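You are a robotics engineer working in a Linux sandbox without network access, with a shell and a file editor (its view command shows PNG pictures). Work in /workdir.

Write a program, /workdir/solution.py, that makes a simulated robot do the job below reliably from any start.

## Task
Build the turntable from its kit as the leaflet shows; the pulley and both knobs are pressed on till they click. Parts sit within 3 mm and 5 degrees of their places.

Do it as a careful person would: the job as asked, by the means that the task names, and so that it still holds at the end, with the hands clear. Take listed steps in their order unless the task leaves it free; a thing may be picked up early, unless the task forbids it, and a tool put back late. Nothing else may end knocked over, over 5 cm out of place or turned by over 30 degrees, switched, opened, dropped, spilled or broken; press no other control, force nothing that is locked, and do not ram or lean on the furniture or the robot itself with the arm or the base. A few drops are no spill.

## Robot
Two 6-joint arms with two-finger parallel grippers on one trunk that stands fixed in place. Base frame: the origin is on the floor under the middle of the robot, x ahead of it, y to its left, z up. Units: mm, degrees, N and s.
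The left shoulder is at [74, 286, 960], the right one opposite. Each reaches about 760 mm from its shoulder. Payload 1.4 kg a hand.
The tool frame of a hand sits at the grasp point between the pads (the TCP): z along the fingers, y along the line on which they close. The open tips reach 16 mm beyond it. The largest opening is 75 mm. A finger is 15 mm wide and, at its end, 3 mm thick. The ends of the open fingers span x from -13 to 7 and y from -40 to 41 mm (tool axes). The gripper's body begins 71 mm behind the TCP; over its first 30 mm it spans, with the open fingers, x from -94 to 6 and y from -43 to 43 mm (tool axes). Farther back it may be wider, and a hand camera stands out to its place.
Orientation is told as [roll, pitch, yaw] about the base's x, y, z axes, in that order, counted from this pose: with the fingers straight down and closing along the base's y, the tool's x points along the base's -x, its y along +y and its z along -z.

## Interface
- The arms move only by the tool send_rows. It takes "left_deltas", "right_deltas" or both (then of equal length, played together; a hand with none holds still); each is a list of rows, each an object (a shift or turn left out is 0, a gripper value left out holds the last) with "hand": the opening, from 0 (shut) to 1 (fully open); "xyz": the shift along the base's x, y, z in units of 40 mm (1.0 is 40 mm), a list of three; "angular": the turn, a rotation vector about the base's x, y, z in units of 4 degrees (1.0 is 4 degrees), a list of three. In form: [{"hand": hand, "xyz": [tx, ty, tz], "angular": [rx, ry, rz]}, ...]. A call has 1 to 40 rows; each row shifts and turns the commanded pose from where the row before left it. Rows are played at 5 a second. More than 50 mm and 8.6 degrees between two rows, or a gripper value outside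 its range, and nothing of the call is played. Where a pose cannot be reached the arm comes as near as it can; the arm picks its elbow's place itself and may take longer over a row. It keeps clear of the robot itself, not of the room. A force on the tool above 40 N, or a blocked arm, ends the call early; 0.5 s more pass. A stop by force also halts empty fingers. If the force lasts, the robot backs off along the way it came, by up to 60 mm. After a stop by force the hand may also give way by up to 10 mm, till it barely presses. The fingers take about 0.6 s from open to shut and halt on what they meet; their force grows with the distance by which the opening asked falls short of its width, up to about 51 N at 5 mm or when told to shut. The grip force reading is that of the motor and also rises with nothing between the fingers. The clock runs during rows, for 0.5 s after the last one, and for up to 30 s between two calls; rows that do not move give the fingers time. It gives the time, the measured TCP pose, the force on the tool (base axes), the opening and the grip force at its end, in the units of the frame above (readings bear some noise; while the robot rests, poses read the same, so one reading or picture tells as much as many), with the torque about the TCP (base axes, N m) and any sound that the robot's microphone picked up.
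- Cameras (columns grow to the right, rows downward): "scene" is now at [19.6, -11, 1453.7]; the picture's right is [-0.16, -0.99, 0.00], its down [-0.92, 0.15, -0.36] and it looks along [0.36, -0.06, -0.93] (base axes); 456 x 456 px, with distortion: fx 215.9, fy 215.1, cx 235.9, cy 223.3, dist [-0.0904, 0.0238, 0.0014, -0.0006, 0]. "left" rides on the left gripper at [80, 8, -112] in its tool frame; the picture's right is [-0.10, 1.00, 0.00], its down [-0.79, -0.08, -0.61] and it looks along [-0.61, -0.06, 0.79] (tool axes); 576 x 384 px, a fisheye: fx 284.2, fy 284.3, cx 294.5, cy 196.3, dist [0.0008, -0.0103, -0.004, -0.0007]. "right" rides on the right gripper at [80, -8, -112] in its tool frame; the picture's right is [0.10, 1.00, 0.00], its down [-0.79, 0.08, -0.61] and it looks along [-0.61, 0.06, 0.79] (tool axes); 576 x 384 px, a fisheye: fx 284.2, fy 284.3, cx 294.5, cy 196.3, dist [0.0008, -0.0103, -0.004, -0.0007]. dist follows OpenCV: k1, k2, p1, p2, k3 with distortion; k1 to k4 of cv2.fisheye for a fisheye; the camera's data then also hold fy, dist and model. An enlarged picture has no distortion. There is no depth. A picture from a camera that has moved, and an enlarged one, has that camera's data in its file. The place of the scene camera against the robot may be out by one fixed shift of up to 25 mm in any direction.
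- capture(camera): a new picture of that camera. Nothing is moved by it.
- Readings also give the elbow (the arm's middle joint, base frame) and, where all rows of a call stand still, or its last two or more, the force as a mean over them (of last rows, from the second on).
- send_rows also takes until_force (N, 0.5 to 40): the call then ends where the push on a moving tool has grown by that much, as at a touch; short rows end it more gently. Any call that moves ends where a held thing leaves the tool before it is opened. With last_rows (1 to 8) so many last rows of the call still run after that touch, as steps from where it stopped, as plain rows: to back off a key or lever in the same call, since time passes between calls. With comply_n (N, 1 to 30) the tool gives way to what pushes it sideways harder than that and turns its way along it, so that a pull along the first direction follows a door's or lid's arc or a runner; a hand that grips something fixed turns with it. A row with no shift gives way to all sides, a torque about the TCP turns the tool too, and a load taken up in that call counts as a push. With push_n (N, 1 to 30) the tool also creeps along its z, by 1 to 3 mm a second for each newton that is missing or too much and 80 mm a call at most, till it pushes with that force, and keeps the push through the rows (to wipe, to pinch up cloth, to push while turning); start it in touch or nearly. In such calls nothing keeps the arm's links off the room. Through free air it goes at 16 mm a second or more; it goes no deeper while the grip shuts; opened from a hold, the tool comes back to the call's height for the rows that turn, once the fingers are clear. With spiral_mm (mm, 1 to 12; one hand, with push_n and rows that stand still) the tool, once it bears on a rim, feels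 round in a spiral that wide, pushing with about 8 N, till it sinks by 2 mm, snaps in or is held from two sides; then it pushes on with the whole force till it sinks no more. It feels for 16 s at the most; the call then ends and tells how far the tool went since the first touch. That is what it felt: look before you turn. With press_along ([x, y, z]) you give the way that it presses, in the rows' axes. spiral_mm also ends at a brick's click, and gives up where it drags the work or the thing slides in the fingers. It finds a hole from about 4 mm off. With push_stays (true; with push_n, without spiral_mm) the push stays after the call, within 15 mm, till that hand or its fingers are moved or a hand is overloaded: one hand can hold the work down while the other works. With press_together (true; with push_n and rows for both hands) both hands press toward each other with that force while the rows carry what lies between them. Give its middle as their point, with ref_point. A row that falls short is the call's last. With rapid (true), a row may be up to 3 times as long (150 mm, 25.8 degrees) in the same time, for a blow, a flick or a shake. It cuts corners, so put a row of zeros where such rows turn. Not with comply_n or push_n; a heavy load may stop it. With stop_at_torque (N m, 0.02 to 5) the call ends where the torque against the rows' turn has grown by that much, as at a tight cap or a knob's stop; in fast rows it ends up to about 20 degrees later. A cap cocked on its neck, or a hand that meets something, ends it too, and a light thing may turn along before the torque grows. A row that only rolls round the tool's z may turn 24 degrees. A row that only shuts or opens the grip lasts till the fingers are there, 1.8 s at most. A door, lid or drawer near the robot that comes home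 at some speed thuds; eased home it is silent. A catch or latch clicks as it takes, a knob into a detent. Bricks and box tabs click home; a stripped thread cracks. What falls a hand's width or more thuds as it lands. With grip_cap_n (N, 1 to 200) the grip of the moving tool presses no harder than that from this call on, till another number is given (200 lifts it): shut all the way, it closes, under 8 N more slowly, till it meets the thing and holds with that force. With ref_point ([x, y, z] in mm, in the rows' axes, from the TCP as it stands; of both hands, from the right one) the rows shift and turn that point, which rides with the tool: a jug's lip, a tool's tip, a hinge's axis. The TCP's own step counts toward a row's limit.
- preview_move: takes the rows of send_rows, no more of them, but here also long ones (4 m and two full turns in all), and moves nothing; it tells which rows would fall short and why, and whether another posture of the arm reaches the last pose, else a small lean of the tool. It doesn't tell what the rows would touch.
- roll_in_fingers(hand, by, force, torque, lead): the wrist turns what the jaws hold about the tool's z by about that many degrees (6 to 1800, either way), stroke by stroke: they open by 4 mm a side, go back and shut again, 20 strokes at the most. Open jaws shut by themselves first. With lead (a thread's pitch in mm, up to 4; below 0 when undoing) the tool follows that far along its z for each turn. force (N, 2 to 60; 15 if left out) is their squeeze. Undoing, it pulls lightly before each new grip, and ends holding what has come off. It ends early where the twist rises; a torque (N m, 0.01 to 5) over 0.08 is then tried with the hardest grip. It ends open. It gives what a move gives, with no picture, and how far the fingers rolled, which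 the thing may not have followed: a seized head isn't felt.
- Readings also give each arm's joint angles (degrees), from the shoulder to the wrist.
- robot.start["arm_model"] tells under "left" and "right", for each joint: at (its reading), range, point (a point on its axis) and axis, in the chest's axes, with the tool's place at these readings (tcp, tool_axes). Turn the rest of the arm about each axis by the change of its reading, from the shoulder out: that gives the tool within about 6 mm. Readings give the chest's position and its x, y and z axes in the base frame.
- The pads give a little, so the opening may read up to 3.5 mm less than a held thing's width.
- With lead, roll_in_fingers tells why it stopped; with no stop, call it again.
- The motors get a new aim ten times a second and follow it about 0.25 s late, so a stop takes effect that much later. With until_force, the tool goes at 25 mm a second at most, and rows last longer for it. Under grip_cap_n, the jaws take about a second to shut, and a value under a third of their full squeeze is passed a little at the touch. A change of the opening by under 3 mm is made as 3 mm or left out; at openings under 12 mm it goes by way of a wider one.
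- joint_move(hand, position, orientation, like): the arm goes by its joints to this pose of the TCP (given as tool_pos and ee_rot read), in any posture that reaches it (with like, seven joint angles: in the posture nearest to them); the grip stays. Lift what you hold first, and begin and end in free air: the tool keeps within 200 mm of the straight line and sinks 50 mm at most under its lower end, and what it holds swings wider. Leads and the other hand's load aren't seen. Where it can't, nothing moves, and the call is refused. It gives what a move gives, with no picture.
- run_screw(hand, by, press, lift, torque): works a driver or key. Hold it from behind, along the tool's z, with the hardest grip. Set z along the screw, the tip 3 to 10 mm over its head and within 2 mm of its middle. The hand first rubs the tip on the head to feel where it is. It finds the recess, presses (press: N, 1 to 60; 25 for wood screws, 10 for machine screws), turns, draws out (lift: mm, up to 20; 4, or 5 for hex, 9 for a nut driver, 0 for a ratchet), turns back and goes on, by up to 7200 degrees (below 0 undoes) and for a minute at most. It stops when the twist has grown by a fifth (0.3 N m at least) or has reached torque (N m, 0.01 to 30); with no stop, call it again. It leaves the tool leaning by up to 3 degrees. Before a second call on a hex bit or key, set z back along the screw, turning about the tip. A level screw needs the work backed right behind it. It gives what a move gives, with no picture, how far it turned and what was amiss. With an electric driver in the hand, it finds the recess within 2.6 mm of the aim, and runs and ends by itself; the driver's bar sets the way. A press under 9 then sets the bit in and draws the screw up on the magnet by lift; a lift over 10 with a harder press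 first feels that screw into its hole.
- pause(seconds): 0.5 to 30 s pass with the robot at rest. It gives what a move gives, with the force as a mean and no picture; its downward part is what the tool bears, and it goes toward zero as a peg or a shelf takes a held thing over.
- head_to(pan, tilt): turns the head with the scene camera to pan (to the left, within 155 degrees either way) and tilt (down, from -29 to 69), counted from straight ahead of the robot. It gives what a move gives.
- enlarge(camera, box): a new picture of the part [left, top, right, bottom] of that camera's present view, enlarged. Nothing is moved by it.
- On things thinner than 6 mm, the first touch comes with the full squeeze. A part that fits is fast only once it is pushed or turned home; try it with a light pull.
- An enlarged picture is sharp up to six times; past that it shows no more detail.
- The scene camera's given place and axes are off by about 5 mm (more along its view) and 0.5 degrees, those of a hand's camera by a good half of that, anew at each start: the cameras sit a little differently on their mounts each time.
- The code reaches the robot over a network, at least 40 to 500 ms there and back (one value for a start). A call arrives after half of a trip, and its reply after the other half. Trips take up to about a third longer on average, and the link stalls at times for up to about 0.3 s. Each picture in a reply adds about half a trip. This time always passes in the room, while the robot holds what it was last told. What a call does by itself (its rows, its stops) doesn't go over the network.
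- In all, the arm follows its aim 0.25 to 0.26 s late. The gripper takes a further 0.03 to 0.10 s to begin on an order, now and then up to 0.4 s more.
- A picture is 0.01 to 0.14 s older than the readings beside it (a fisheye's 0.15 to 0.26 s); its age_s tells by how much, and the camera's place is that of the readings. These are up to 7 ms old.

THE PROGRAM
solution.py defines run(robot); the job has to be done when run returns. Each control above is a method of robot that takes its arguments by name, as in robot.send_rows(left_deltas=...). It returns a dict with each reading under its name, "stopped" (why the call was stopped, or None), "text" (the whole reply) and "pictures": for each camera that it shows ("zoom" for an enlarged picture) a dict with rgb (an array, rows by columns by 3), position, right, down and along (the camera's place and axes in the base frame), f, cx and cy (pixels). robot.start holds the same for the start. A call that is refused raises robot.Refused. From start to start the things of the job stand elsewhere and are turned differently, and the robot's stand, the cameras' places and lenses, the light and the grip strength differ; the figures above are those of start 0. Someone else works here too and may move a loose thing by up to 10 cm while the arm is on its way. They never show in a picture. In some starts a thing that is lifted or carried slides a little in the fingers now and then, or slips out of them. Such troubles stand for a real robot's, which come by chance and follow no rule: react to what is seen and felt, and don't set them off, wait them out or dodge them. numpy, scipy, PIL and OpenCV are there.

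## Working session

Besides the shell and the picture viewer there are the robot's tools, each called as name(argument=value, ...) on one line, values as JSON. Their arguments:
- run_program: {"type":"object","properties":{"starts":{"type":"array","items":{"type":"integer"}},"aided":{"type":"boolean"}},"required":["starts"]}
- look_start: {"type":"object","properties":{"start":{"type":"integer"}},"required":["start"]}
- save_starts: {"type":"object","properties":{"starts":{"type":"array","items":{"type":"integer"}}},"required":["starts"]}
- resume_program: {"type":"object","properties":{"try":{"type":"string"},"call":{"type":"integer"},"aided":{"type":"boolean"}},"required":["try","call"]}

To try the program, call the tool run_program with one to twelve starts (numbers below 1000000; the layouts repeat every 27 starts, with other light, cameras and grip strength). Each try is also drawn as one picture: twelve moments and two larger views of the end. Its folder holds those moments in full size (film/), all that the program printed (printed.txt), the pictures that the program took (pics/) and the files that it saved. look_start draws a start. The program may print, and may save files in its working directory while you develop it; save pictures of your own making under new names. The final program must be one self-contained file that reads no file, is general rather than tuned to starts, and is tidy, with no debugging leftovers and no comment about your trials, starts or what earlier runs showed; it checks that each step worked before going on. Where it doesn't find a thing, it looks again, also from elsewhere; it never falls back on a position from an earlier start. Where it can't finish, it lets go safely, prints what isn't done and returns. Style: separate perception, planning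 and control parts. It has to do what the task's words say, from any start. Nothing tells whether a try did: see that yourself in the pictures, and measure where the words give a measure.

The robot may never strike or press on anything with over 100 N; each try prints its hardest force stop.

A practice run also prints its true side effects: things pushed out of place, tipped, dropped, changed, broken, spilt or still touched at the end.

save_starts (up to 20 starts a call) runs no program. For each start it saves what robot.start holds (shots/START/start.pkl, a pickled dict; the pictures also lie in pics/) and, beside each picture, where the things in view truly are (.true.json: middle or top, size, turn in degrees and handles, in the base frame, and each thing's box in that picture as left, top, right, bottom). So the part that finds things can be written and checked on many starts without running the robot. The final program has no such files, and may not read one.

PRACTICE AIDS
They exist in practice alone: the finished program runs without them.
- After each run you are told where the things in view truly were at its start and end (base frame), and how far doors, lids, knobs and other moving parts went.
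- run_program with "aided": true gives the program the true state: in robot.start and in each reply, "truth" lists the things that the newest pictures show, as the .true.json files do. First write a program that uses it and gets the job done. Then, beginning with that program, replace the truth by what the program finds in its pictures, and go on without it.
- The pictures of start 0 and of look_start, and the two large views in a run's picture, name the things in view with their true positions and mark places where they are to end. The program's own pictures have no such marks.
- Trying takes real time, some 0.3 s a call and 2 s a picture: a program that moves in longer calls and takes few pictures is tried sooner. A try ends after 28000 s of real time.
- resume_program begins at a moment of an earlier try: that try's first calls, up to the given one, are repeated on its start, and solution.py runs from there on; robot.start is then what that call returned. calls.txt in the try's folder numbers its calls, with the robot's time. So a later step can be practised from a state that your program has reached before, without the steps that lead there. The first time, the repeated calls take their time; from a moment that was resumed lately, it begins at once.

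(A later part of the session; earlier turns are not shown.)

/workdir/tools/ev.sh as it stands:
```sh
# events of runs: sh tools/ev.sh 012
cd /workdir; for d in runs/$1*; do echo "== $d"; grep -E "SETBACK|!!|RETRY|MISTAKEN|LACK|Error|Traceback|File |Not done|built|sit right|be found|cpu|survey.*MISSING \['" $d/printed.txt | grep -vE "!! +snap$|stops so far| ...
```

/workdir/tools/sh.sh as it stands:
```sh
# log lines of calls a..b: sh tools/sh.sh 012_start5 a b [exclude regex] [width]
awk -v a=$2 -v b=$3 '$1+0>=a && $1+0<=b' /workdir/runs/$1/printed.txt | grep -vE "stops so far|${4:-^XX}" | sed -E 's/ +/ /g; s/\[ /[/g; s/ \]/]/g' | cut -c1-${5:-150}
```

run_program(starts=[133,56,57,59,60,61,62,63,64,65,66,67])

```text
start 133: the program ran to its end; ended at 897 s after 645 calls; force stops 0; side effects: none; picture: runs/021_start133/film.png
truly, at the start (base frame, mm): turntable plinth middle [465.0, 50.0, 797.0], turned -90.0 degrees; brass bearing middle [299.0, 83.0, 774.0], turned 133.0 degrees; steel spindle middle [344.0, -375.0, 793.0], turned -31.0 degrees; spoked platter middle [395.0, 350.0, 766.0], turned -90.0 degrees; cork mat middle [585.0, 374.0, 766.0], turned 96.0 degrees; record weight middle [312.0, -283.0, 772.0], turned 9.0 degrees; blue motor middle [637.0, -143.0, 782.0], turned -76.0 degrees; idler wheel middle [297.0, -106.0, 764.0], turned 108.0 degrees; arm pillar middle [439.0, -226.0, 796.0], turned 166.0 degrees; arm rest middle [500.0, -220.0, 793.0], turned -90.0 degrees; tone arm middle [596.0, -288.0, 771.0], turned -154.0 degrees; counterweight ring middle [285.0, -196.0, 762.0], turned 176.0 degrees; brass pulley middle [275.0, -168.0, 757.0], turned 92.0 degrees; cream knob middle [348.0, -157.0, 767.0],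 turned -63.0 degrees; cream knob middle [414.0, -147.0, 767.0], turned 118.0 degrees; turntable kit board middle [485.0, 50.0, 766.0], turned -90.0 degrees
truly, at the end (base frame, mm): turntable plinth middle [465.0, 50.0, 797.0], turned -90.0 degrees; spoked platter middle [453.0, 84.0, 822.0], turned 180.0 degrees; cork mat middle [453.0, 85.0, 836.0], turned 136.0 degrees; record weight middle [454.0, 85.0, 857.0], turned 19.0 degrees; idler wheel middle [525.0, 157.0, 822.0], turned -173.0 degrees; arm pillar middle [527.0, -58.0, 818.0], turned -173.0 degrees; arm rest middle [445.0, -58.0, 815.0], turned -90.0 degrees; tone arm middle [463.0, -63.0, 845.0], turned -91.0 degrees; counterweight ring middle [558.0, -58.0, 846.0], turned -50.0 degrees; brass pulley middle [550.0, 160.0, 823.0], turned 112.0 degrees; cream knob middle [373.0, 178.0, 809.0], turned 97.0 degrees; cream knob middle [373.0, -22.0, 809.0], turned 168.0 degrees

start 56: the program ran to its end; ended at 979 s after 747 calls; force stops 0; side effects: none; picture: runs/021_start56/film.png
truly, at the start (base frame, mm): turntable plinth middle [465.0, 50.0, 797.0], turned -90.0 degrees; brass bearing middle [402.0, -203.0, 774.0], turned 15.0 degrees; steel spindle middle [463.0, -299.0, 793.0], turned -109.0 degrees; spoked platter middle [395.0, 350.0, 766.0], turned -90.0 degrees; cork mat middle [659.0, 337.0, 766.0], turned -89.0 degrees; record weight middle [298.0, -227.0, 772.0], turned 69.0 degrees; blue motor middle [462.0, -237.0, 782.0], turned -81.0 degrees; idler wheel middle [364.0, -369.0, 764.0], turned -49.0 degrees; arm pillar middle [635.0, 22.0, 796.0], turned 153.0 degrees; arm rest middle [500.0, -220.0, 793.0], turned -90.0 degrees; tone arm middle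 [586.0, -253.0, 771.0], turned 0.0 degrees; counterweight ring middle [306.0, -88.0, 766.0], turned -76.0 degrees; brass pulley middle [299.0, -157.0, 767.0], turned -52.0 degrees; cream knob middle [573.0, -411.0, 762.0], turned -166.0 degrees; cream knob middle [377.0, -129.0, 767.0], turned -161.0 degrees; turntable kit board middle [485.0, 50.0, 766.0], turned -90.0 degrees
truly, at the end (base frame, mm): turntable plinth middle [466.0, 51.0, 797.0], turned -90.0 degrees; steel spindle middle [453.0, 85.0, 823.0], turned -79.0 degrees; spoked platter middle [453.0, 85.0, 822.0], turned 180.0 degrees; cork mat middle [453.0, 84.0, 836.0], turned -128.0 degrees; record weight middle [453.0, 85.0, 857.0], turned 159.0 degrees; blue motor middle [550.0, 160.0, 804.0], turned -30.0 degrees; idler wheel middle [526.0, 158.0, 822.0], turned -49.0 degrees; arm pillar middle [528.0, -57.0, 818.0], turned 144.0 degrees; arm rest middle [447.0, -58.0, 815.0], turned -90.0 degrees; tone arm middle [464.0, -63.0, 845.0], turned -90.0 degrees; counterweight ring middle [557.0, -57.0, 846.0], turned -139.0 degrees; brass pulley middle [550.0, 160.0, 823.0], turned -58.0 degrees; cream knob middle [374.0, -21.0, 809.0], turned -16.0 degrees; cream knob middle [374.0, 179.0, 809.0], turned -101.0 degrees

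start 57: the program ran to its end; ended at 1068 s after 715 calls; force stops 0; side effects: none; picture: runs/021_start57/film.png
truly, at the start (base frame, mm): turntable plinth middle [494.0, 20.0, 797.0], turned -176.0 degrees; brass bearing middle [363.0, -308.0, 774.0], turned 103.0 degrees; steel spindle middle [339.0, -137.0, 784.0], turned 121.0 degrees; spoked platter middle [445.0, 300.0, 766.0], turned -90.0 degrees; cork mat middle [678.0, 312.0, 766.0], turned -168.0 degrees; record weight middle [358.0, -383.0, 772.0], turned 109.0 degrees; blue motor middle [704.0, -309.0, 782.0], turned -46.0 degrees; idler wheel middle [429.0, -349.0, 764.0], turned 169.0 degrees; arm pillar middle [442.0, -173.0, 796.0], turned 58.0 degrees; arm rest middle [550.0, -270.0, 793.0], turned -90.0 degrees; tone arm middle [636.0, -303.0, 771.0], turned 0.0 degrees; counterweight ring middle [327.0, -211.0, 762.0], turned 84.0 degrees; brass pulley middle [485.0, -329.0, 767.0], turned 96.0 degrees; cream knob middle [607.0, -448.0, 763.0], turned -84.0 degrees; cream knob middle [496.0, -374.0, 767.0], turned 110.0 degrees; turntable kit board middle [535.0, 0.0, 766.0], turned -90.0 degrees
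truly, at the end (base frame, mm): turntable plinth middle [494.0, 20.0, 797.0], turned -176.0 degrees; steel spindle middle [528.0, 35.0, 823.0], turned 154.0 degrees; spoked platter middle [528.0, 36.0, 822.0], turned -87.0 degrees; cork mat middle [529.0, 35.0, 836.0], turned 162.0 degrees; record weight middle [528.0, 35.0, 857.0], turned 144.0 degrees; blue motor middle [609.0, -56.0, 804.0], turned -2.0 degrees; idler wheel middle [605.0, -31.0, 822.0], turned -167.0 degrees; arm pillar middle [391.0, -48.0, 818.0], turned 3.0 degrees; arm rest middle [385.0, 32.0, 815.0], turned 4.0 degrees; tone arm middle [380.0, 14.0, 845.0], turned -176.0 degrees; counterweight ring middle [393.0, -79.0, 846.0], turned 81.0 degrees; brass pulley middle [609.0, -56.0, 823.0], turned 45.0 degrees; cream knob middle [416.0, 107.0, 809.0], turned 27.0 degrees; cream knob middle [615.0, 121.0, 809.0], turned -84.0 degrees

start 59: the program ran to its end; ended at 707 s after 590 calls; force stops 0; side effects: none; picture: runs/021_start59/film.png
truly, at the start (base frame, mm): turntable plinth middle [415.0, 0.0, 797.0], turned -90.0 degrees; brass bearing middle [374.0, -193.0, 774.0], turned -41.0 degrees; steel spindle middle [328.0, -435.0, 793.0], turned 148.0 degrees; spoked platter middle [341.0, 358.0, 766.0], turned 3.0 degrees; cork mat middle [533.0, 371.0, 766.0], turned -176.0 degrees; record weight middle [308.0, -316.0, 772.0], turned 82.0 degrees; blue motor middle [591.0, -158.0, 782.0], turned 111.0 degrees; idler wheel middle [408.0, -381.0, 764.0], turned 32.0 degrees; arm pillar middle [253.0, 21.0, 796.0], turned 46.0 degrees; arm rest middle [450.0, -270.0, 793.0], turned -90.0 degrees; tone arm middle [536.0, -303.0, 771.0], turned 0.0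 degrees; counterweight ring middle [589.0, -301.0, 766.0], turned -175.0 degrees; brass pulley middle [446.0, -449.0, 758.0], turned 120.0 degrees; cream knob middle [340.0, -248.0, 767.0], turned 166.0 degrees; cream knob middle [489.0, -369.0, 767.0], turned -38.0 degrees; turntable kit board middle [435.0, 0.0, 766.0], turned -90.0 degrees
truly, at the end (base frame, mm): turntable plinth middle [415.0, 0.0, 797.0], turned -90.0 degrees; steel spindle middle [402.0, 35.0, 823.0], turned 179.0 degrees; spoked platter middle [402.0, 35.0, 822.0], turned -90.0 degrees; cork mat middle [403.0, 35.0, 836.0], turned -86.0 degrees; record weight middle [403.0, 35.0, 857.0], turned 61.0 degrees; idler wheel middle [475.0, 107.0, 822.0], turned 102.0 degrees; arm pillar middle [476.0, -108.0, 818.0], turned 77.0 degrees; arm rest middle [395.0, -107.0, 815.0], turned -90.0 degrees; tone arm middle [414.0, -114.0, 845.0], turned -90.0 degrees; counterweight ring middle [508.0, -107.0, 846.0], turned -135.0 degrees; brass pulley middle [500.0, 110.0, 823.0], turned 56.0 degrees; cream knob middle [323.0, -72.0, 809.0], turned 165.0 degrees; cream knob middle [323.0, 128.0, 809.0], turned 132.0 degrees

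start 60: the program ran to its end; ended at 933 s after 723 calls; force stops 0; side effects: none; picture: runs/021_start60/film.png
truly, at the start (base frame, mm): turntable plinth middle [465.0, 0.0, 797.0], turned -90.0 degrees; brass bearing middle [444.0, -399.0, 774.0], turned 147.0 degrees; steel spindle middle [638.0, -291.0, 793.0], turned 0.0 degrees; spoked platter middle [395.0, 300.0, 766.0], turned -90.0 degrees; cork mat middle [619.0, 358.0, 766.0], turned -158.0 degrees; record weight middle [375.0, -447.0, 770.0], turned 3.0 degrees; blue motor middle [307.0, -71.0, 782.0], turned 27.0 degrees; idler wheel middle [302.0, -428.0, 764.0], turned -6.0 degrees; arm pillar middle [650.0, 28.0, 796.0], turned -117.0 degrees; arm rest middle [500.0, -270.0, 793.0], turned -90.0 degrees; tone arm middle [586.0, -303.0, 771.0], turned 0.0 degrees; counterweight ring middle [550.0, -447.0, 763.0], turned 35.0 degrees; brass pulley middle [451.0, -297.0, 767.0], turned 179.0 degrees; cream knob middle [300.0, -143.0, 767.0], turned 157.0 degrees; cream knob middle [337.0, -301.0, 767.0], turned 84.0 degrees; turntable kit board middle [485.0, 0.0, 766.0], turned -90.0 degrees
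truly, at the end (base frame, mm): turntable plinth middle [465.0, 0.0, 797.0], turned -90.0 degrees; steel spindle middle [454.0, 35.0, 823.0], turned 40.0 degrees; spoked platter middle [454.0, 34.0, 822.0], turned 180.0 degrees; cork mat middle [454.0, 34.0, 836.0], turned 155.0 degrees; record weight middle [454.0, 34.0, 857.0], turned 123.0 degrees; idler wheel middle [525.0, 107.0, 822.0], turned -14.0 degrees; arm pillar middle [527.0, -108.0, 818.0], turned -47.0 degrees; arm rest middle [445.0, -108.0, 815.0], turned -90.0 degrees; tone arm middle [465.0, -115.0, 845.0], turned -89.0 degrees; counterweight ring middle [559.0, -107.0, 846.0], turned 110.0 degrees; brass pulley middle [550.0, 110.0, 823.0], turned 159.0 degrees; cream knob middle [373.0, 128.0, 809.0], turned 117.0 degrees; cream knob middle [373.0, -72.0, 809.0], turned -135.0 degrees

start 61: the program ran to its end; ended at 848 s after 682 calls; force stops 0; side effects: none; picture: runs/021_start61/film.png
truly, at the start (base frame, mm): turntable plinth middle [534.0, -16.0, 797.0], turned 178.0 degrees; brass bearing middle [444.0, -567.0, 764.0], turned -5.0 degrees; steel spindle middle [341.0, -460.0, 793.0], turned 23.0 degrees; spoked platter middle [441.0, 206.0, 766.0], turned -90.0 degrees; cork mat middle [680.0, 278.0, 766.0], turned 64.0 degrees; record weight middle [433.0, -211.0, 772.0], turned 157.0 degrees; blue motor middle [345.0, -281.0, 782.0], turned -71.0 degrees; idler wheel middle [503.0, -283.0, 764.0], turned 75.0 degrees; arm pillar middle [342.0, -45.0, 796.0], turned -30.0 degrees; arm rest middle [542.0, -364.0, 793.0], turned -90.0 degrees; tone arm middle [628.0, -398.0, 771.0], turned 0.0 degrees; counterweight ring middle [350.0, -352.0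, 766.0], turned 21.0 degrees; brass pulley middle [374.0, -394.0, 767.0], turned -127.0 degrees; cream knob middle [690.0, -399.0, 767.0], turned -87.0 degrees; cream knob middle [401.0, -295.0, 767.0], turned -133.0 degrees; turntable kit board middle [529.0, -94.0, 766.0], turned -90.0 degrees
truly, at the end (base frame, mm): turntable plinth middle [534.0, -16.0, 797.0], turned 178.0 degrees; steel spindle middle [570.0, -5.0, 823.0], turned 2.0 degrees; spoked platter middle [570.0, -6.0, 822.0], turned -92.0 degrees; cork mat middle [570.0, -6.0, 836.0], turned 33.0 degrees; record weight middle [571.0, -6.0, 857.0], turned 176.0 degrees; blue motor middle [641.0, -104.0, 804.0], turned -83.0 degrees; idler wheel middle [640.0, -79.0, 822.0], turned 143.0 degrees; arm pillar middle [425.0, -74.0, 818.0], turned -91.0 degrees; arm rest middle [428.0, 8.0, 815.0], turned -2.0 degrees; tone arm middle [420.0, -10.0, 845.0], turned 179.0 degrees; counterweight ring middle [424.0, -105.0, 846.0], turned -160.0 degrees; brass pulley middle [641.0, -104.0, 823.0], turned -159.0 degrees; cream knob middle [465.0, 78.0, 809.0], turned -84.0 degrees; cream knob middle [665.0, 72.0, 809.0], turned -100.0 degrees

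start 62: the program ran to its end; ended at 1166 s after 690 calls; force stops 0; side effects: none; picture: runs/021_start62/film.png
truly, at the start (base frame, mm): turntable plinth middle [539.0, -116.0, 797.0], turned 174.0 degrees; brass bearing middle [436.0, -302.0, 774.0], turned -90.0 degrees; steel spindle middle [499.0, -424.0, 793.0], turned 108.0 degrees; spoked platter middle [449.0, 244.0, 766.0], turned -89.0 degrees; cork mat middle [675.0, 195.0, 766.0], turned 76.0 degrees; record weight middle [419.0, -499.0, 772.0], turned 19.0 degrees; blue motor middle [348.0, -412.0, 782.0], turned 82.0 degrees; idler wheel middle [576.0, -532.0, 764.0], turned 85.0 degrees; arm pillar middle [686.0, -278.0, 796.0], turned -71.0 degrees; arm rest middle [550.0, -370.0, 793.0], turned -90.0 degrees; tone arm middle [636.0, -403.0, 771.0], turned 0.0 degrees; counterweight ring middle [462.0, -378.0, 766.0], turned 88.0 degrees; brass pulley middle [346.0, -227.0, 767.0], turned 80.0 degrees; cream knob middle [572.0, -416.0, 767.0], turned -145.0 degrees; cream knob middle [712.0, -443.0, 767.0], turned 52.0 degrees; turntable kit board middle [535.0, -100.0, 766.0], turned -90.0 degrees
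truly, at the end (base frame, mm): turntable plinth middle [539.0, -116.0, 797.0], turned 174.0 degrees; steel spindle middle [576.0, -107.0, 823.0], turned 83.0 degrees; spoked platter middle [576.0, -107.0, 822.0], turned -96.0 degrees; cork mat middle [577.0, -108.0, 836.0], turned 50.0 degrees; record weight middle [577.0, -108.0, 857.0], turned 74.0 degrees; blue motor middle [640.0, -211.0, 804.0], turned 107.0 degrees; idler wheel middle [640.0, -186.0, 822.0], turned 120.0 degrees; arm pillar middle [426.0, -167.0, 818.0], turned -69.0 degrees; arm rest middle [433.0, -85.0, 815.0], turned -6.0 degrees; tone arm middle [426.0, -103.0, 845.0], turned 174.0 degrees; counterweight ring middle [423.0, -197.0, 846.0], turned -163.0 degrees; brass pulley middle [640.0, -211.0, 823.0], turned 66.0 degrees; cream knob middle [676.0, -37.0, 809.0], turned 168.0 degrees; cream knob middle [477.0, -17.0, 809.0], turned 95.0 degrees

start 63: the program ran to its end; ended at 880 s after 658 calls; force stops 0; side effects: none; picture: runs/021_start63/film.png
truly, at the start (base frame, mm): turntable plinth middle [415.0, 100.0, 797.0], turned -90.0 degrees; brass bearing middle [506.0, -137.0, 774.0], turned -156.0 degrees; steel spindle middle [351.0, -279.0, 793.0], turned 88.0 degrees; spoked platter middle [337.0, 373.0, 766.0], turned 10.0 degrees; cork mat middle [564.0, 453.0, 766.0], turned -41.0 degrees; record weight middle [264.0, -257.0, 772.0], turned -125.0 degrees; blue motor middle [318.0, -121.0, 782.0], turned -25.0 degrees; idler wheel middle [265.0, 11.0, 764.0], turned -3.0 degrees; arm pillar middle [599.0, 158.0, 796.0], turned -47.0 degrees; arm rest middle [450.0, -170.0, 793.0], turned -90.0 degrees; tone arm middle [579.0, -38.0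, 771.0], turned -6.0 degrees; counterweight ring middle [265.0, -114.0, 766.0], turned -173.0 degrees; brass pulley middle [525.0, -359.0, 758.0], turned -165.0 degrees; cream knob middle [517.0, -263.0, 767.0], turned -68.0 degrees; cream knob middle [417.0, -323.0, 767.0], turned 112.0 degrees; turntable kit board middle [435.0, 100.0, 766.0], turned -90.0 degrees
truly, at the end (base frame, mm): turntable plinth middle [415.0, 100.0, 797.0], turned -90.0 degrees; spoked platter middle [403.0, 134.0, 822.0], turned 0.0 degrees; cork mat middle [403.0, 135.0, 836.0], turned 8.0 degrees; record weight middle [402.0, 135.0, 857.0], turned -85.0 degrees; blue motor middle [500.0, 210.0, 804.0], turned -35.0 degrees; idler wheel middle [475.0, 207.0, 822.0], turned 137.0 degrees; arm pillar middle [477.0, -8.0, 818.0], turned -67.0 degrees; arm rest middle [395.0, -8.0, 815.0], turned -90.0 degrees; tone arm middle [414.0, -15.0, 845.0], turned -89.0 degrees; counterweight ring middle [509.0, -7.0, 846.0], turned -52.0 degrees; brass pulley middle [500.0, 210.0, 823.0], turned -43.0 degrees; cream knob middle [323.0, 28.0, 809.0], turned 23.0 degrees; cream knob middle [323.0, 228.0, 809.0], turned 162.0 degrees

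start 64: the program ran to its end; ended at 627 s after 394 calls; force stops 15, the hardest at 61 N; side effects: kitdeck plinth is still touched; kitdeck knob1 is still touched; picture: runs/021_start64/film.png
truly, at the start (base frame, mm): turntable plinth middle [465.0, 50.0, 797.0], turned -90.0 degrees; brass bearing middle [335.0, -268.0, 774.0], turned -119.0 degrees; steel spindle middle [429.0, -256.0, 793.0], turned 93.0 degrees; spoked platter middle [395.0, 350.0, 766.0], turned -90.0 degrees; cork mat middle [609.0, 381.0, 766.0], turned 41.0 degrees; record weight middle [349.0, -370.0, 772.0], turned -26.0 degrees; blue motor middle [633.0, 54.0, 782.0], turned -157.0 degrees; idler wheel middle [428.0, -149.0, 764.0], turned 56.0 degrees; arm pillar middle [759.0, -244.0, 764.0], turned -92.0 degrees; arm rest middle [500.0, -220.0, 793.0], turned -90.0 degrees; tone arm middle [586.0, -253.0, 771.0], turned 0.0 degrees; counterweight ring middle [340.0, -132.0, 766.0], turned 168.0 degrees; brass pulley middle [532.0, -353.0, 767.0], turned 157.0 degrees; cream knob middle [309.0, -212.0, 767.0], turned -40.0 degrees; cream knob middle [658.0, -106.0, 767.0], turned 84.0 degrees; turntable kit board middle [485.0, 50.0, 766.0], turned -90.0 degrees
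truly, at the end (base frame, mm): turntable plinth middle [481.0, -252.0, 813.0], turned -84.0 degrees; brass bearing middle [465.0, -219.0, 813.0], turned -65.0 degrees; steel spindle middle [465.0, -220.0, 840.0], turned 39.0 degrees; spoked platter middle [395.0, 350.0, 766.0], turned -90.0 degrees; cork mat middle [609.0, 381.0, 766.0], turned 41.0 degrees; record weight middle [349.0, -370.0, 772.0], turned -26.0 degrees; blue motor middle [553.0, -134.0, 822.0], turned -117.0 degrees; arm pillar middle [759.0, -244.0, 764.0], turned -92.0 degrees; arm rest middle [491.0, -300.0, 770.0], turned 111.0 degrees; tone arm middle [541.0, -361.0, 771.0], turned 21.0 degrees; counterweight ring middle [340.0, -132.0, 766.0], turned 168.0 degrees; brass pulley middle [553.0, -135.0, 841.0], turned 128.0 degrees; cream knob middle [376.0, -135.0, 827.0], turned 56.0 degrees; cream knob middle [396.0, -326.0, 837.0], turned 90.0 degrees; turntable kit board middle [485.0, 50.0, 766.0], turned -90.0 degrees

start 65: the program ran to its end; ended at 997 s after 631 calls; force stops 0; side effects: none; picture: runs/021_start65/film.png
truly, at the start (base frame, mm): turntable plinth middle [415.0, -100.0, 797.0], turned -90.0 degrees; brass bearing middle [254.0, 8.0, 774.0], turned -135.0 degrees; steel spindle middle [453.0, -545.0, 784.0], turned -114.0 degrees; spoked platter middle [345.0, 200.0, 766.0], turned -90.0 degrees; cork mat middle [609.0, 246.0, 766.0], turned -95.0 degrees; record weight middle [274.0, -497.0, 772.0], turned 74.0 degrees; blue motor middle [267.0, -193.0, 782.0], turned 166.0 degrees; idler wheel middle [329.0, -303.0, 764.0], turned -81.0 degrees; arm pillar middle [302.0, -429.0, 796.0], turned -28.0 degrees; arm rest middle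 [450.0, -370.0, 793.0], turned -90.0 degrees; tone arm middle [536.0, -403.0, 771.0], turned 0.0 degrees; counterweight ring middle [566.0, -267.0, 766.0], turned 11.0 degrees; brass pulley middle [390.0, -327.0, 767.0], turned 158.0 degrees; cream knob middle [257.0, -281.0, 767.0], turned -175.0 degrees; cream knob middle [541.0, -558.0, 762.0], turned 158.0 degrees; turntable kit board middle [435.0, -100.0, 766.0], turned -90.0 degrees
truly, at the end (base frame, mm): turntable plinth middle [415.0, -100.0, 797.0], turned -90.0 degrees; steel spindle middle [403.0, -65.0, 823.0], turned -72.0 degrees; spoked platter middle [402.0, -66.0, 822.0], turned 180.0 degrees; cork mat middle [403.0, -65.0, 836.0], turned 5.0 degrees; record weight middle [402.0, -65.0, 857.0], turned 134.0 degrees; blue motor middle [500.0, 10.0, 804.0], turned -114.0 degrees; idler wheel middle [475.0, 7.0, 822.0], turned 98.0 degrees; arm pillar middle [476.0, -208.0, 818.0], turned -18.0 degrees; arm rest middle [395.0, -208.0, 815.0], turned -90.0 degrees; tone arm middle [414.0, -214.0, 845.0], turned -90.0 degrees; counterweight ring middle [508.0, -208.0, 846.0], turned -12.0 degrees; brass pulley middle [500.0, 10.0, 823.0], turned 129.0 degrees; cream knob middle [323.0, 28.0, 809.0], turned -65.0 degrees; cream knob middle [323.0, -172.0, 809.0], turned -152.0 degrees

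start 66: the program ran to its end; ended at 842 s after 724 calls; force stops 0; side effects: none; picture: runs/021_start66/film.png
truly, at the start (base frame, mm): turntable plinth middle [483.0, -33.0, 797.0], turned -163.0 degrees; brass bearing middle [400.0, -225.0, 774.0], turned 121.0 degrees; steel spindle middle [321.0, -489.0, 793.0], turned -174.0 degrees; spoked platter middle [398.0, 292.0, 766.0], turned 68.0 degrees; cork mat middle [642.0, 319.0, 766.0], turned -133.0 degrees; record weight middle [360.0, -414.0, 772.0], turned 70.0 degrees; blue motor middle [307.0, -252.0, 782.0], turned -97.0 degrees; idler wheel middle [291.0, -424.0, 763.0], turned 2.0 degrees; arm pillar middle [661.0, -389.0, 796.0], turned -176.0 degrees; arm rest middle [500.0, -320.0, 793.0], turned -90.0 degrees; tone arm middle [586.0, -353.0, 771.0], turned 0.0 degrees; counterweight ring middle [523.0, -446.0, 766.0], turned 132.0 degrees; cream knob middle [445.0, -500.0, 762.0], turned -155.0 degrees; cream knob middle [454.0, -291.0, 767.0], turned -110.0 degrees; turntable kit board middle [485.0, -50.0, 766.0], turned -90.0 degrees
truly, at the end (base frame, mm): turntable plinth middle [483.0, -33.0, 797.0], turned -163.0 degrees; steel spindle middle [513.0, -12.0, 823.0], turned -93.0 degrees; spoked platter middle [512.0, -12.0, 822.0], turned 16.0 degrees; cork mat middle [512.0, -12.0, 836.0], turned -166.0 degrees; record weight middle [512.0, -11.0, 857.0], turned -84.0 degrees; blue motor middle [613.0, -82.0, 804.0], turned -111.0 degrees; idler wheel middle [602.0, -59.0, 822.0], turned -2.0 degrees; arm pillar middle [398.0, -123.0, 818.0], turned -139.0 degrees; arm rest middle [374.0, -45.0, 815.0], turned 16.0 degrees; tone arm middle [373.0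, -64.0, 845.0], turned -162.0 degrees; counterweight ring middle [408.0, -152.0, 846.0], turned -176.0 degrees; brass pulley middle [613.0, -82.0, 823.0], turned -144.0 degrees; cream knob middle [579.0, 92.0, 809.0], turned -28.0 degrees; cream knob middle [388.0, 34.0, 809.0], turned -154.0 degrees

start 67: the program ran to its end; ended at 913 s after 744 calls; force stops 0; side effects: none; picture: runs/021_start67/film.png
truly, at the start (base frame, mm): turntable plinth middle [463.0, -11.0, 797.0], turned -87.0 degrees; brass bearing middle [251.0, 103.0, 774.0], turned -117.0 degrees; steel spindle middle [377.0, -208.0, 770.0], turned -78.0 degrees; spoked platter middle [345.0, 300.0, 766.0], turned -90.0 degrees; cork mat middle [628.0, 308.0, 766.0], turned 75.0 degrees; record weight middle [269.0, -421.0, 772.0], turned -177.0 degrees; blue motor middle [347.0, -476.0, 766.0], turned -4.0 degrees; idler wheel middle [612.0, -344.0, 764.0], turned 91.0 degrees; arm pillar middle [253.0, -156.0, 796.0], turned -14.0 degrees; arm rest middle [450.0, -270.0, 793.0], turned -90.0 degrees; tone arm middle [536.0, -303.0, 771.0], turned 0.0 degrees; counterweight ring middle [293.0, -79.0, 766.0], turned -99.0 degrees; brass pulley middle [246.0, -296.0, 767.0], turned 117.0 degrees; cream knob middle [381.0, -364.0, 767.0], turned 156.0 degrees; cream knob middle [596.0, -263.0, 767.0], turned -68.0 degrees; turntable kit board middle [435.0, 0.0, 766.0], turned -90.0 degrees
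truly, at the end (base frame, mm): turntable plinth middle [463.0, -11.0, 797.0], turned -87.0 degrees; steel spindle middle [449.0, 23.0, 823.0], turned 60.0 degrees; spoked platter middle [449.0, 23.0, 822.0], turned -87.0 degrees; cork mat middle [449.0, 23.0, 836.0], turned 38.0 degrees; record weight middle [449.0, 23.0, 857.0], turned 146.0 degrees; blue motor middle [542.0, 103.0, 804.0], turned 74.0 degrees; idler wheel middle [518.0, 99.0, 822.0], turned 95.0 degrees; arm pillar middle [531.0, -115.0, 818.0], turned -79.0 degrees; arm rest middle [449.0, -120.0, 815.0], turned -87.0 degrees; tone arm middle [468.0, -125.0, 845.0], turned -86.0 degrees; counterweight ring middle [561.0, -113.0, 846.0], turned 154.0 degrees; brass pulley middle [542.0, 103.0, 823.0], turned -160.0 degrees; cream knob middle [365.0, 112.0, 809.0], turned 119.0 degrees; cream knob middle [375.0, -88.0, 809.0], turned 15.0 degrees
```

```bash
cd /workdir && sh tools/ev.sh 021 130 14
```

```text
== runs/021_start133
The turntable is built.
645x897 cpu 163
== runs/021_start56
185x261 !! stopped in row 16 (left hand): the held thing left the tool; the commanded 
186x263 SETBACK the pulley slipped out of the fingers
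365x509 RETRY volume knob
The turntable is built.
747x979 cpu 196
== runs/021_start57
449x678 !! stopped in row 8 (left hand): the held thing left the tool; the commanded p thud
450x680 SETBACK the mat slipped out of the fingers
The turntable is built.
715x1068 cpu 140
== runs/021_start59
The turntable is built.
590x707 cpu 102
== runs/021_start60
486x620 SETBACK the pillar is no longer where it was
557x702 RETRY pillar
The turntable is built.
723x933 cpu 167
== runs/021_start61
134x181 RETRY motor
The turntable is built.
682x848 cpu 116
== runs/021_start62
502x841 RETRY rest
The turntable is built.
690x1166 cpu 113
== runs/021_start63
38x70 SETBACK the bearing isn't where it was seen
The turntable is built.
658x880 cpu 151
== runs/021_start64
2x 323 469 RETRY volume knob
345x488 SETBACK the plinth is no longer where it was
349x514 SETBACK the right camera has lost the board
351x520 !! stopped in row 8 (right hand): the force on the tool passed its limit at 51
352x522 SETBACK the right hand ran into something
354x527 !! stopped in row 9 (right hand): the force on the tool passed its limit at 48
355x528 SETBACK the right hand ran into something
357x534 !! stopped in row 10 (right hand): the force on the tool passed its limit at 5
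358x536 SETBACK the right hand ran into something
360x542 !! stopped in row 9 (right hand): the force on the tool passed its limit at 52 pop
361x543 SETBACK the right hand ran into something
363x549 !! stopped in row 8 (right hand): the force on the tool passed its limit at 44
364x551 SETBACK the right hand ran into something
366x557 !! stopped in row 8 (right hand): the force on the tool passed its limit at 42
== runs/021_start65
269x482 SETBACK the knob isn't where it was set down
The turntable is built.
631x997 cpu 161
== runs/021_start66
49x84 !! stopped in row 11 (right hand): the held thing left the tool; the commanded
50x86 SETBACK the bearing slipped out of the fingers
The turntable is built.
724x842 cpu 157
== runs/021_start67
226x325 RETRY spindle
The turntable is built.
744x913 cpu 155
```

View /workdir/runs/021_start64/film.png

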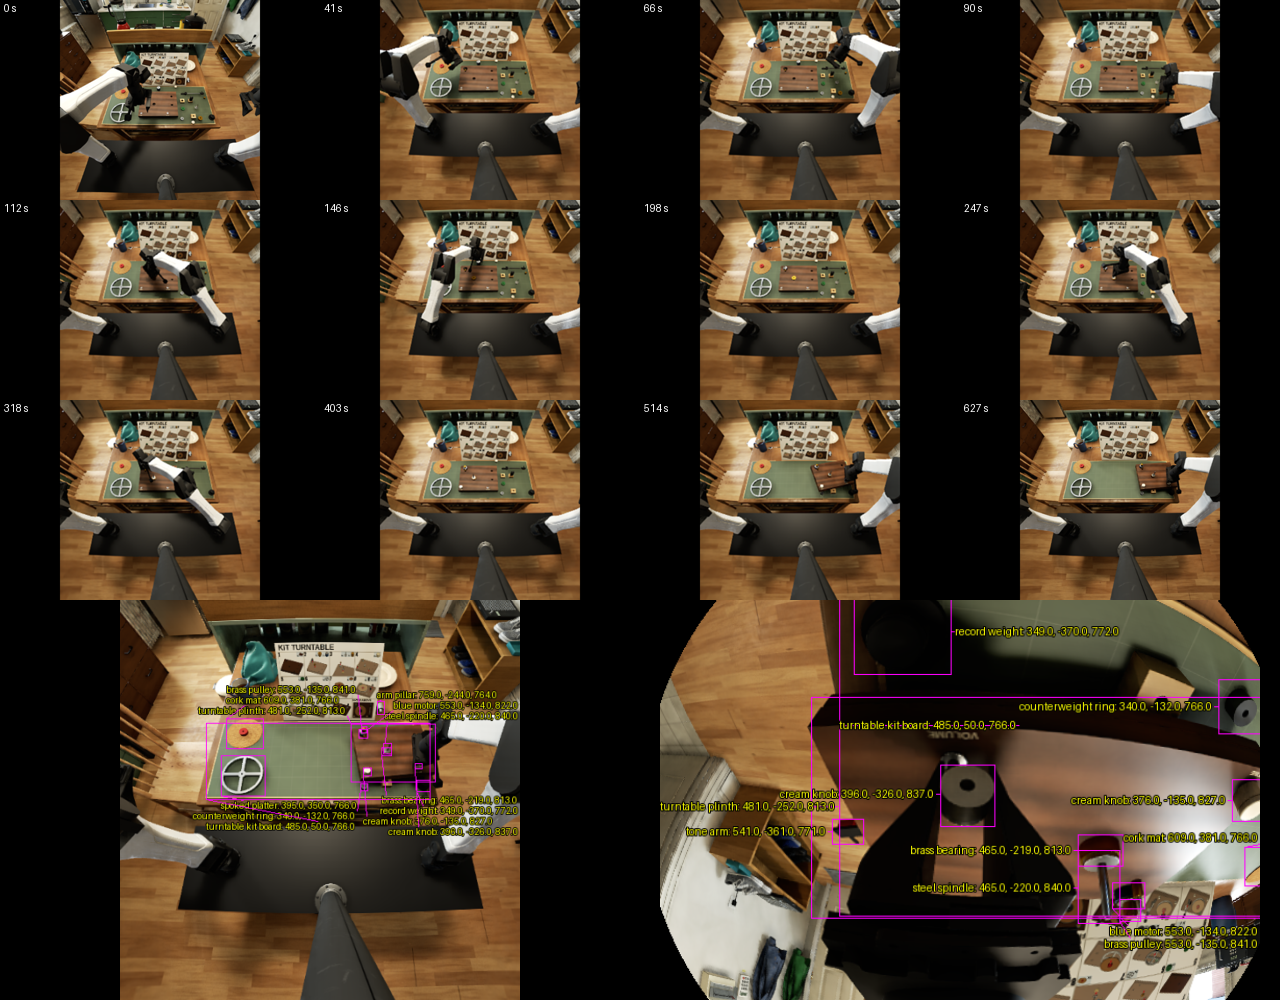

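```bash
cd /workdir && sh tools/sh.sh 021_start64 295 350 'zzz' 170
```

```text
 295 433 loc #336 0.58,0.58/954 [-116.6 -76. 90.2] d [0.6 -0.4 1.] 0.2 F [0.3 0. 0.] gap 22.6
 297 435 loc #338 0.59,0.59/953 [-117.2 -75.9 82.7] d [0.5 -0.1 0.3] 0.1 F [-0.3 -0.5 0.1] gap 22.6
 298 435 held #340 0.65,0.66/240 [4.5 0.2 18.5] ax[-33.4 -0.4] at [-112.3 -71.6 64.8] t0.3
 299 435 seat #342 0.73/107 [-111.6 -71.7 41.7] [0.4 0.4]
 301 438 loc #343 0.61,0.61/921 [-116. -75. 71.3] d [-0.8 0.5 -0.2] 0.1 F [0.6 -0.3 0.2] gap 22.6
 302 438 held #345 0.63,0.64/251 [4.5 0.2 18.4] ax[-33.4 -0.3] at [-111.1 -70.8 53.4] t0.1
 304 440 loc #347 0.60,0.60/913 [-116.3 -75.1 71.2] d [-0.2 0. -0.1] 0.0 F [-0.4 1.3 -0.2] gap 22.6
 305 440 held #349 0.62,0.64/251 [4.5 0.2 18.5] ax[-33.3 -0.3] at [-111.5 -70.9 53.3] t0.1
 305 440 lined [0.1 0.7 -1.2] [-0. -0.1 0.] 4
 307 443 loc #351 0.59,0.59/881 [-116.1 -76.1 65.1] d [-0.2 0.7 0.5] 0.1 F [-0.3 0.5 1.6] gap 22.6
 308 443 held #353 0.58,0.59/250 [5.4 0.1 17.1] ax[-35.1 -0.4] at [-112.3 -72.9 47.9] t1.6
 308 443 lower to 4.8 at [-0.7 -1.2 6.2] [-1. 1.3 -0.] F [-0.3 0.5 1.6] 
 309 446 lower to 0.8 at [-0.6 0.2 1.6] [-0.1 0.3 0.1] F [-2.4 -1. 5.3] 
 310 447 lower to -4.5 at [-1.2 0.2 -0.2] [-0.1 0.2 0.1] F [-7.2 -5.8 17.9] 
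 311 447 loc #355 0.59,0.58/865 [-115.9 -75.6 60.5] d [0.9 -0.6 1.9] 0.3 F [-7.2 -5.8 17.9] gap 22.6
 312 447 held #357 0.47,0.51,0.51,0.50,0.18,0.24,0.26/198 [5.1 0.2 17.6] ax[-34.4 -0.8] at [-111.4 -71.7 43.2] t0.9
 313 450 press 6 F [-2.5 -2.8 9.3] over [5.9 6.2 7.7] at [-1.2 0.2 1.1] 
 314 452 press 10 F [-2.3 -2.3 13.1] over [10.4 10.2 10.9] at [-1.6 -0. 0.1] 
 315 453 press 14 F [-1.4 -0.9 15.4] over [15.9 12.9 14.3] at [-1. -1.4 -0.6] 
 316 455 press 18 F [-2.5 -1.6 18.8] over [19.5 17.1 17.] at [-2.3 -1.6 -1.7] 
 317 456 press 22 F [-1.2 0. 17.6] over [24.2 19.9 19.7] at [-2.5 -3.1 -2.7] 
 318 458 press 26 F [-0.3 -0.8 20.] over [28.5 24.6 22.7] at [-3.4 -2.7 -3.3] 
 319 459 press 30 F [-1.4 -1.3 22.1] over [30.7 28. 22.7] at [-6.4 -4. -6.5] 
 320 461 press 34 F [-1.6 -0.8 21.7] over [35.2 31.6 24.7] at [-6.9 -4.9 -7.8] 
 321 462 press 38 F [-0.2 -0.3 22.5] over [39.9 34.8 25.8] at [-7.4 -6.1 -9.7] 
 323 469 RETRY volume knob
 323 469 next [-112. -72.1 41.7] t0.0 lean 34 True 0.0s
 325 471 loc #364 0.46,0.46/962 [-124.9 -77.5 68.8] d [-0.3 0.6 -4.2] 0.6 F [1.6 2.3 -10.7] gap 22.5
 326 471 held #366 0.50,0.53,0.53,0.52,0.26,0.19,0.21/232 [4.9 0.4 17.7] ax[-33.5 -0.9] at [-121.1 -74. 51.2] t1.9
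 327 471 seat #373 0.27/67 [-111.2 -72.5 41.7] [0.8 -0.5]
 329 474 loc #374 0.41,0.42/929 [-122.5 -80.7 71.] d [-1.8 0.4 0.8] 0.5 F [3.1 1.9 -10.3] gap 22.6
 330 474 held #376 0.54,0.53/260 [4.9 0.6 17.6] ax[-33.6 -1.6] at [-118.9 -76.9 53.5] t2.0
 332 477 loc #378 0.48,0.47/915 [-120.9 -83.6 67.2] d [-0.2 -1.4 -1.2] 0.2 F [-2.1 -3. -8.2] gap 22.6
 333 477 held #380 0.54,0.51/256 [4.6 0.6 17.9] ax[-32.5 -1.7] at [-116.9 -79.9 49.5] t0.9
 335 480 loc #382 0.46,0.47/935 [-120.8 -82.4 69.2] d [0.1 -0.7 -0.] 0.3 F [-4.7 -5.1 -7.3] gap 22.6
 336 480 held #384 0.56,0.51/255 [4.6 0.6 17.9] ax[-31.4 -1.5] at [-116.9 -79.2 51.4] t1.4
 338 482 loc #386 0.48,0.48/909 [-119.4 -81. 68.3] d [-0.4 -0.8 -0.4] 0.1 F [-3.6 -3.6 -9.] gap 22.6
 339 482 held #388 0.58,0.58/243 [4.4 0.5 18.1] ax[-30.5 -1.1] at [-115.4 -77.9 50.4] t1.4
 339 482 lined [-5.2 -6.2 -4.1] [-1.3 0.3 -0.1] 8
 341 486 RETRY volume knob
 341 486 next [-112. -72.1 41.7] t0.0 lean 30 True 0.0s
 343 488 loc #390 0.43,0.43/970 [-118.3 -77.3 79.1] d [-0.8 0.5 -0.3] 0.2 F [-3.3 -4.1 -9.] gap 22.6
 344 488 held #392 0.53,0.50/257 [4.9 0.5 17.9] ax[-32.2 -1.2] at [-114.8 -74.4 61.1] t2.8
 345 488 SETBACK the plinth is no longer where it was
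 346 491 next [-84.7 -373.8 3.1] t15.0 lean 17 False 16.9s
 348 514 loc #395 0.20,0.14/660 [-72.1 -363.4 66.9] d [0. 0. 0.] 0.0 F [-10.8 -2.9 33.9] gap 22.5
 349 514 loc #397 0.20,0.13/586 [-72.1 -363.4 66.9] d [0. 0. 0.] 0.0 F [-10.8 -2.9 33.9] gap 22.5
 349 514 SETBACK the right camera has lost the board
 350 517 next [-84.7 -373.8 3.1] t15.0 lean 17 False 0.4s
```

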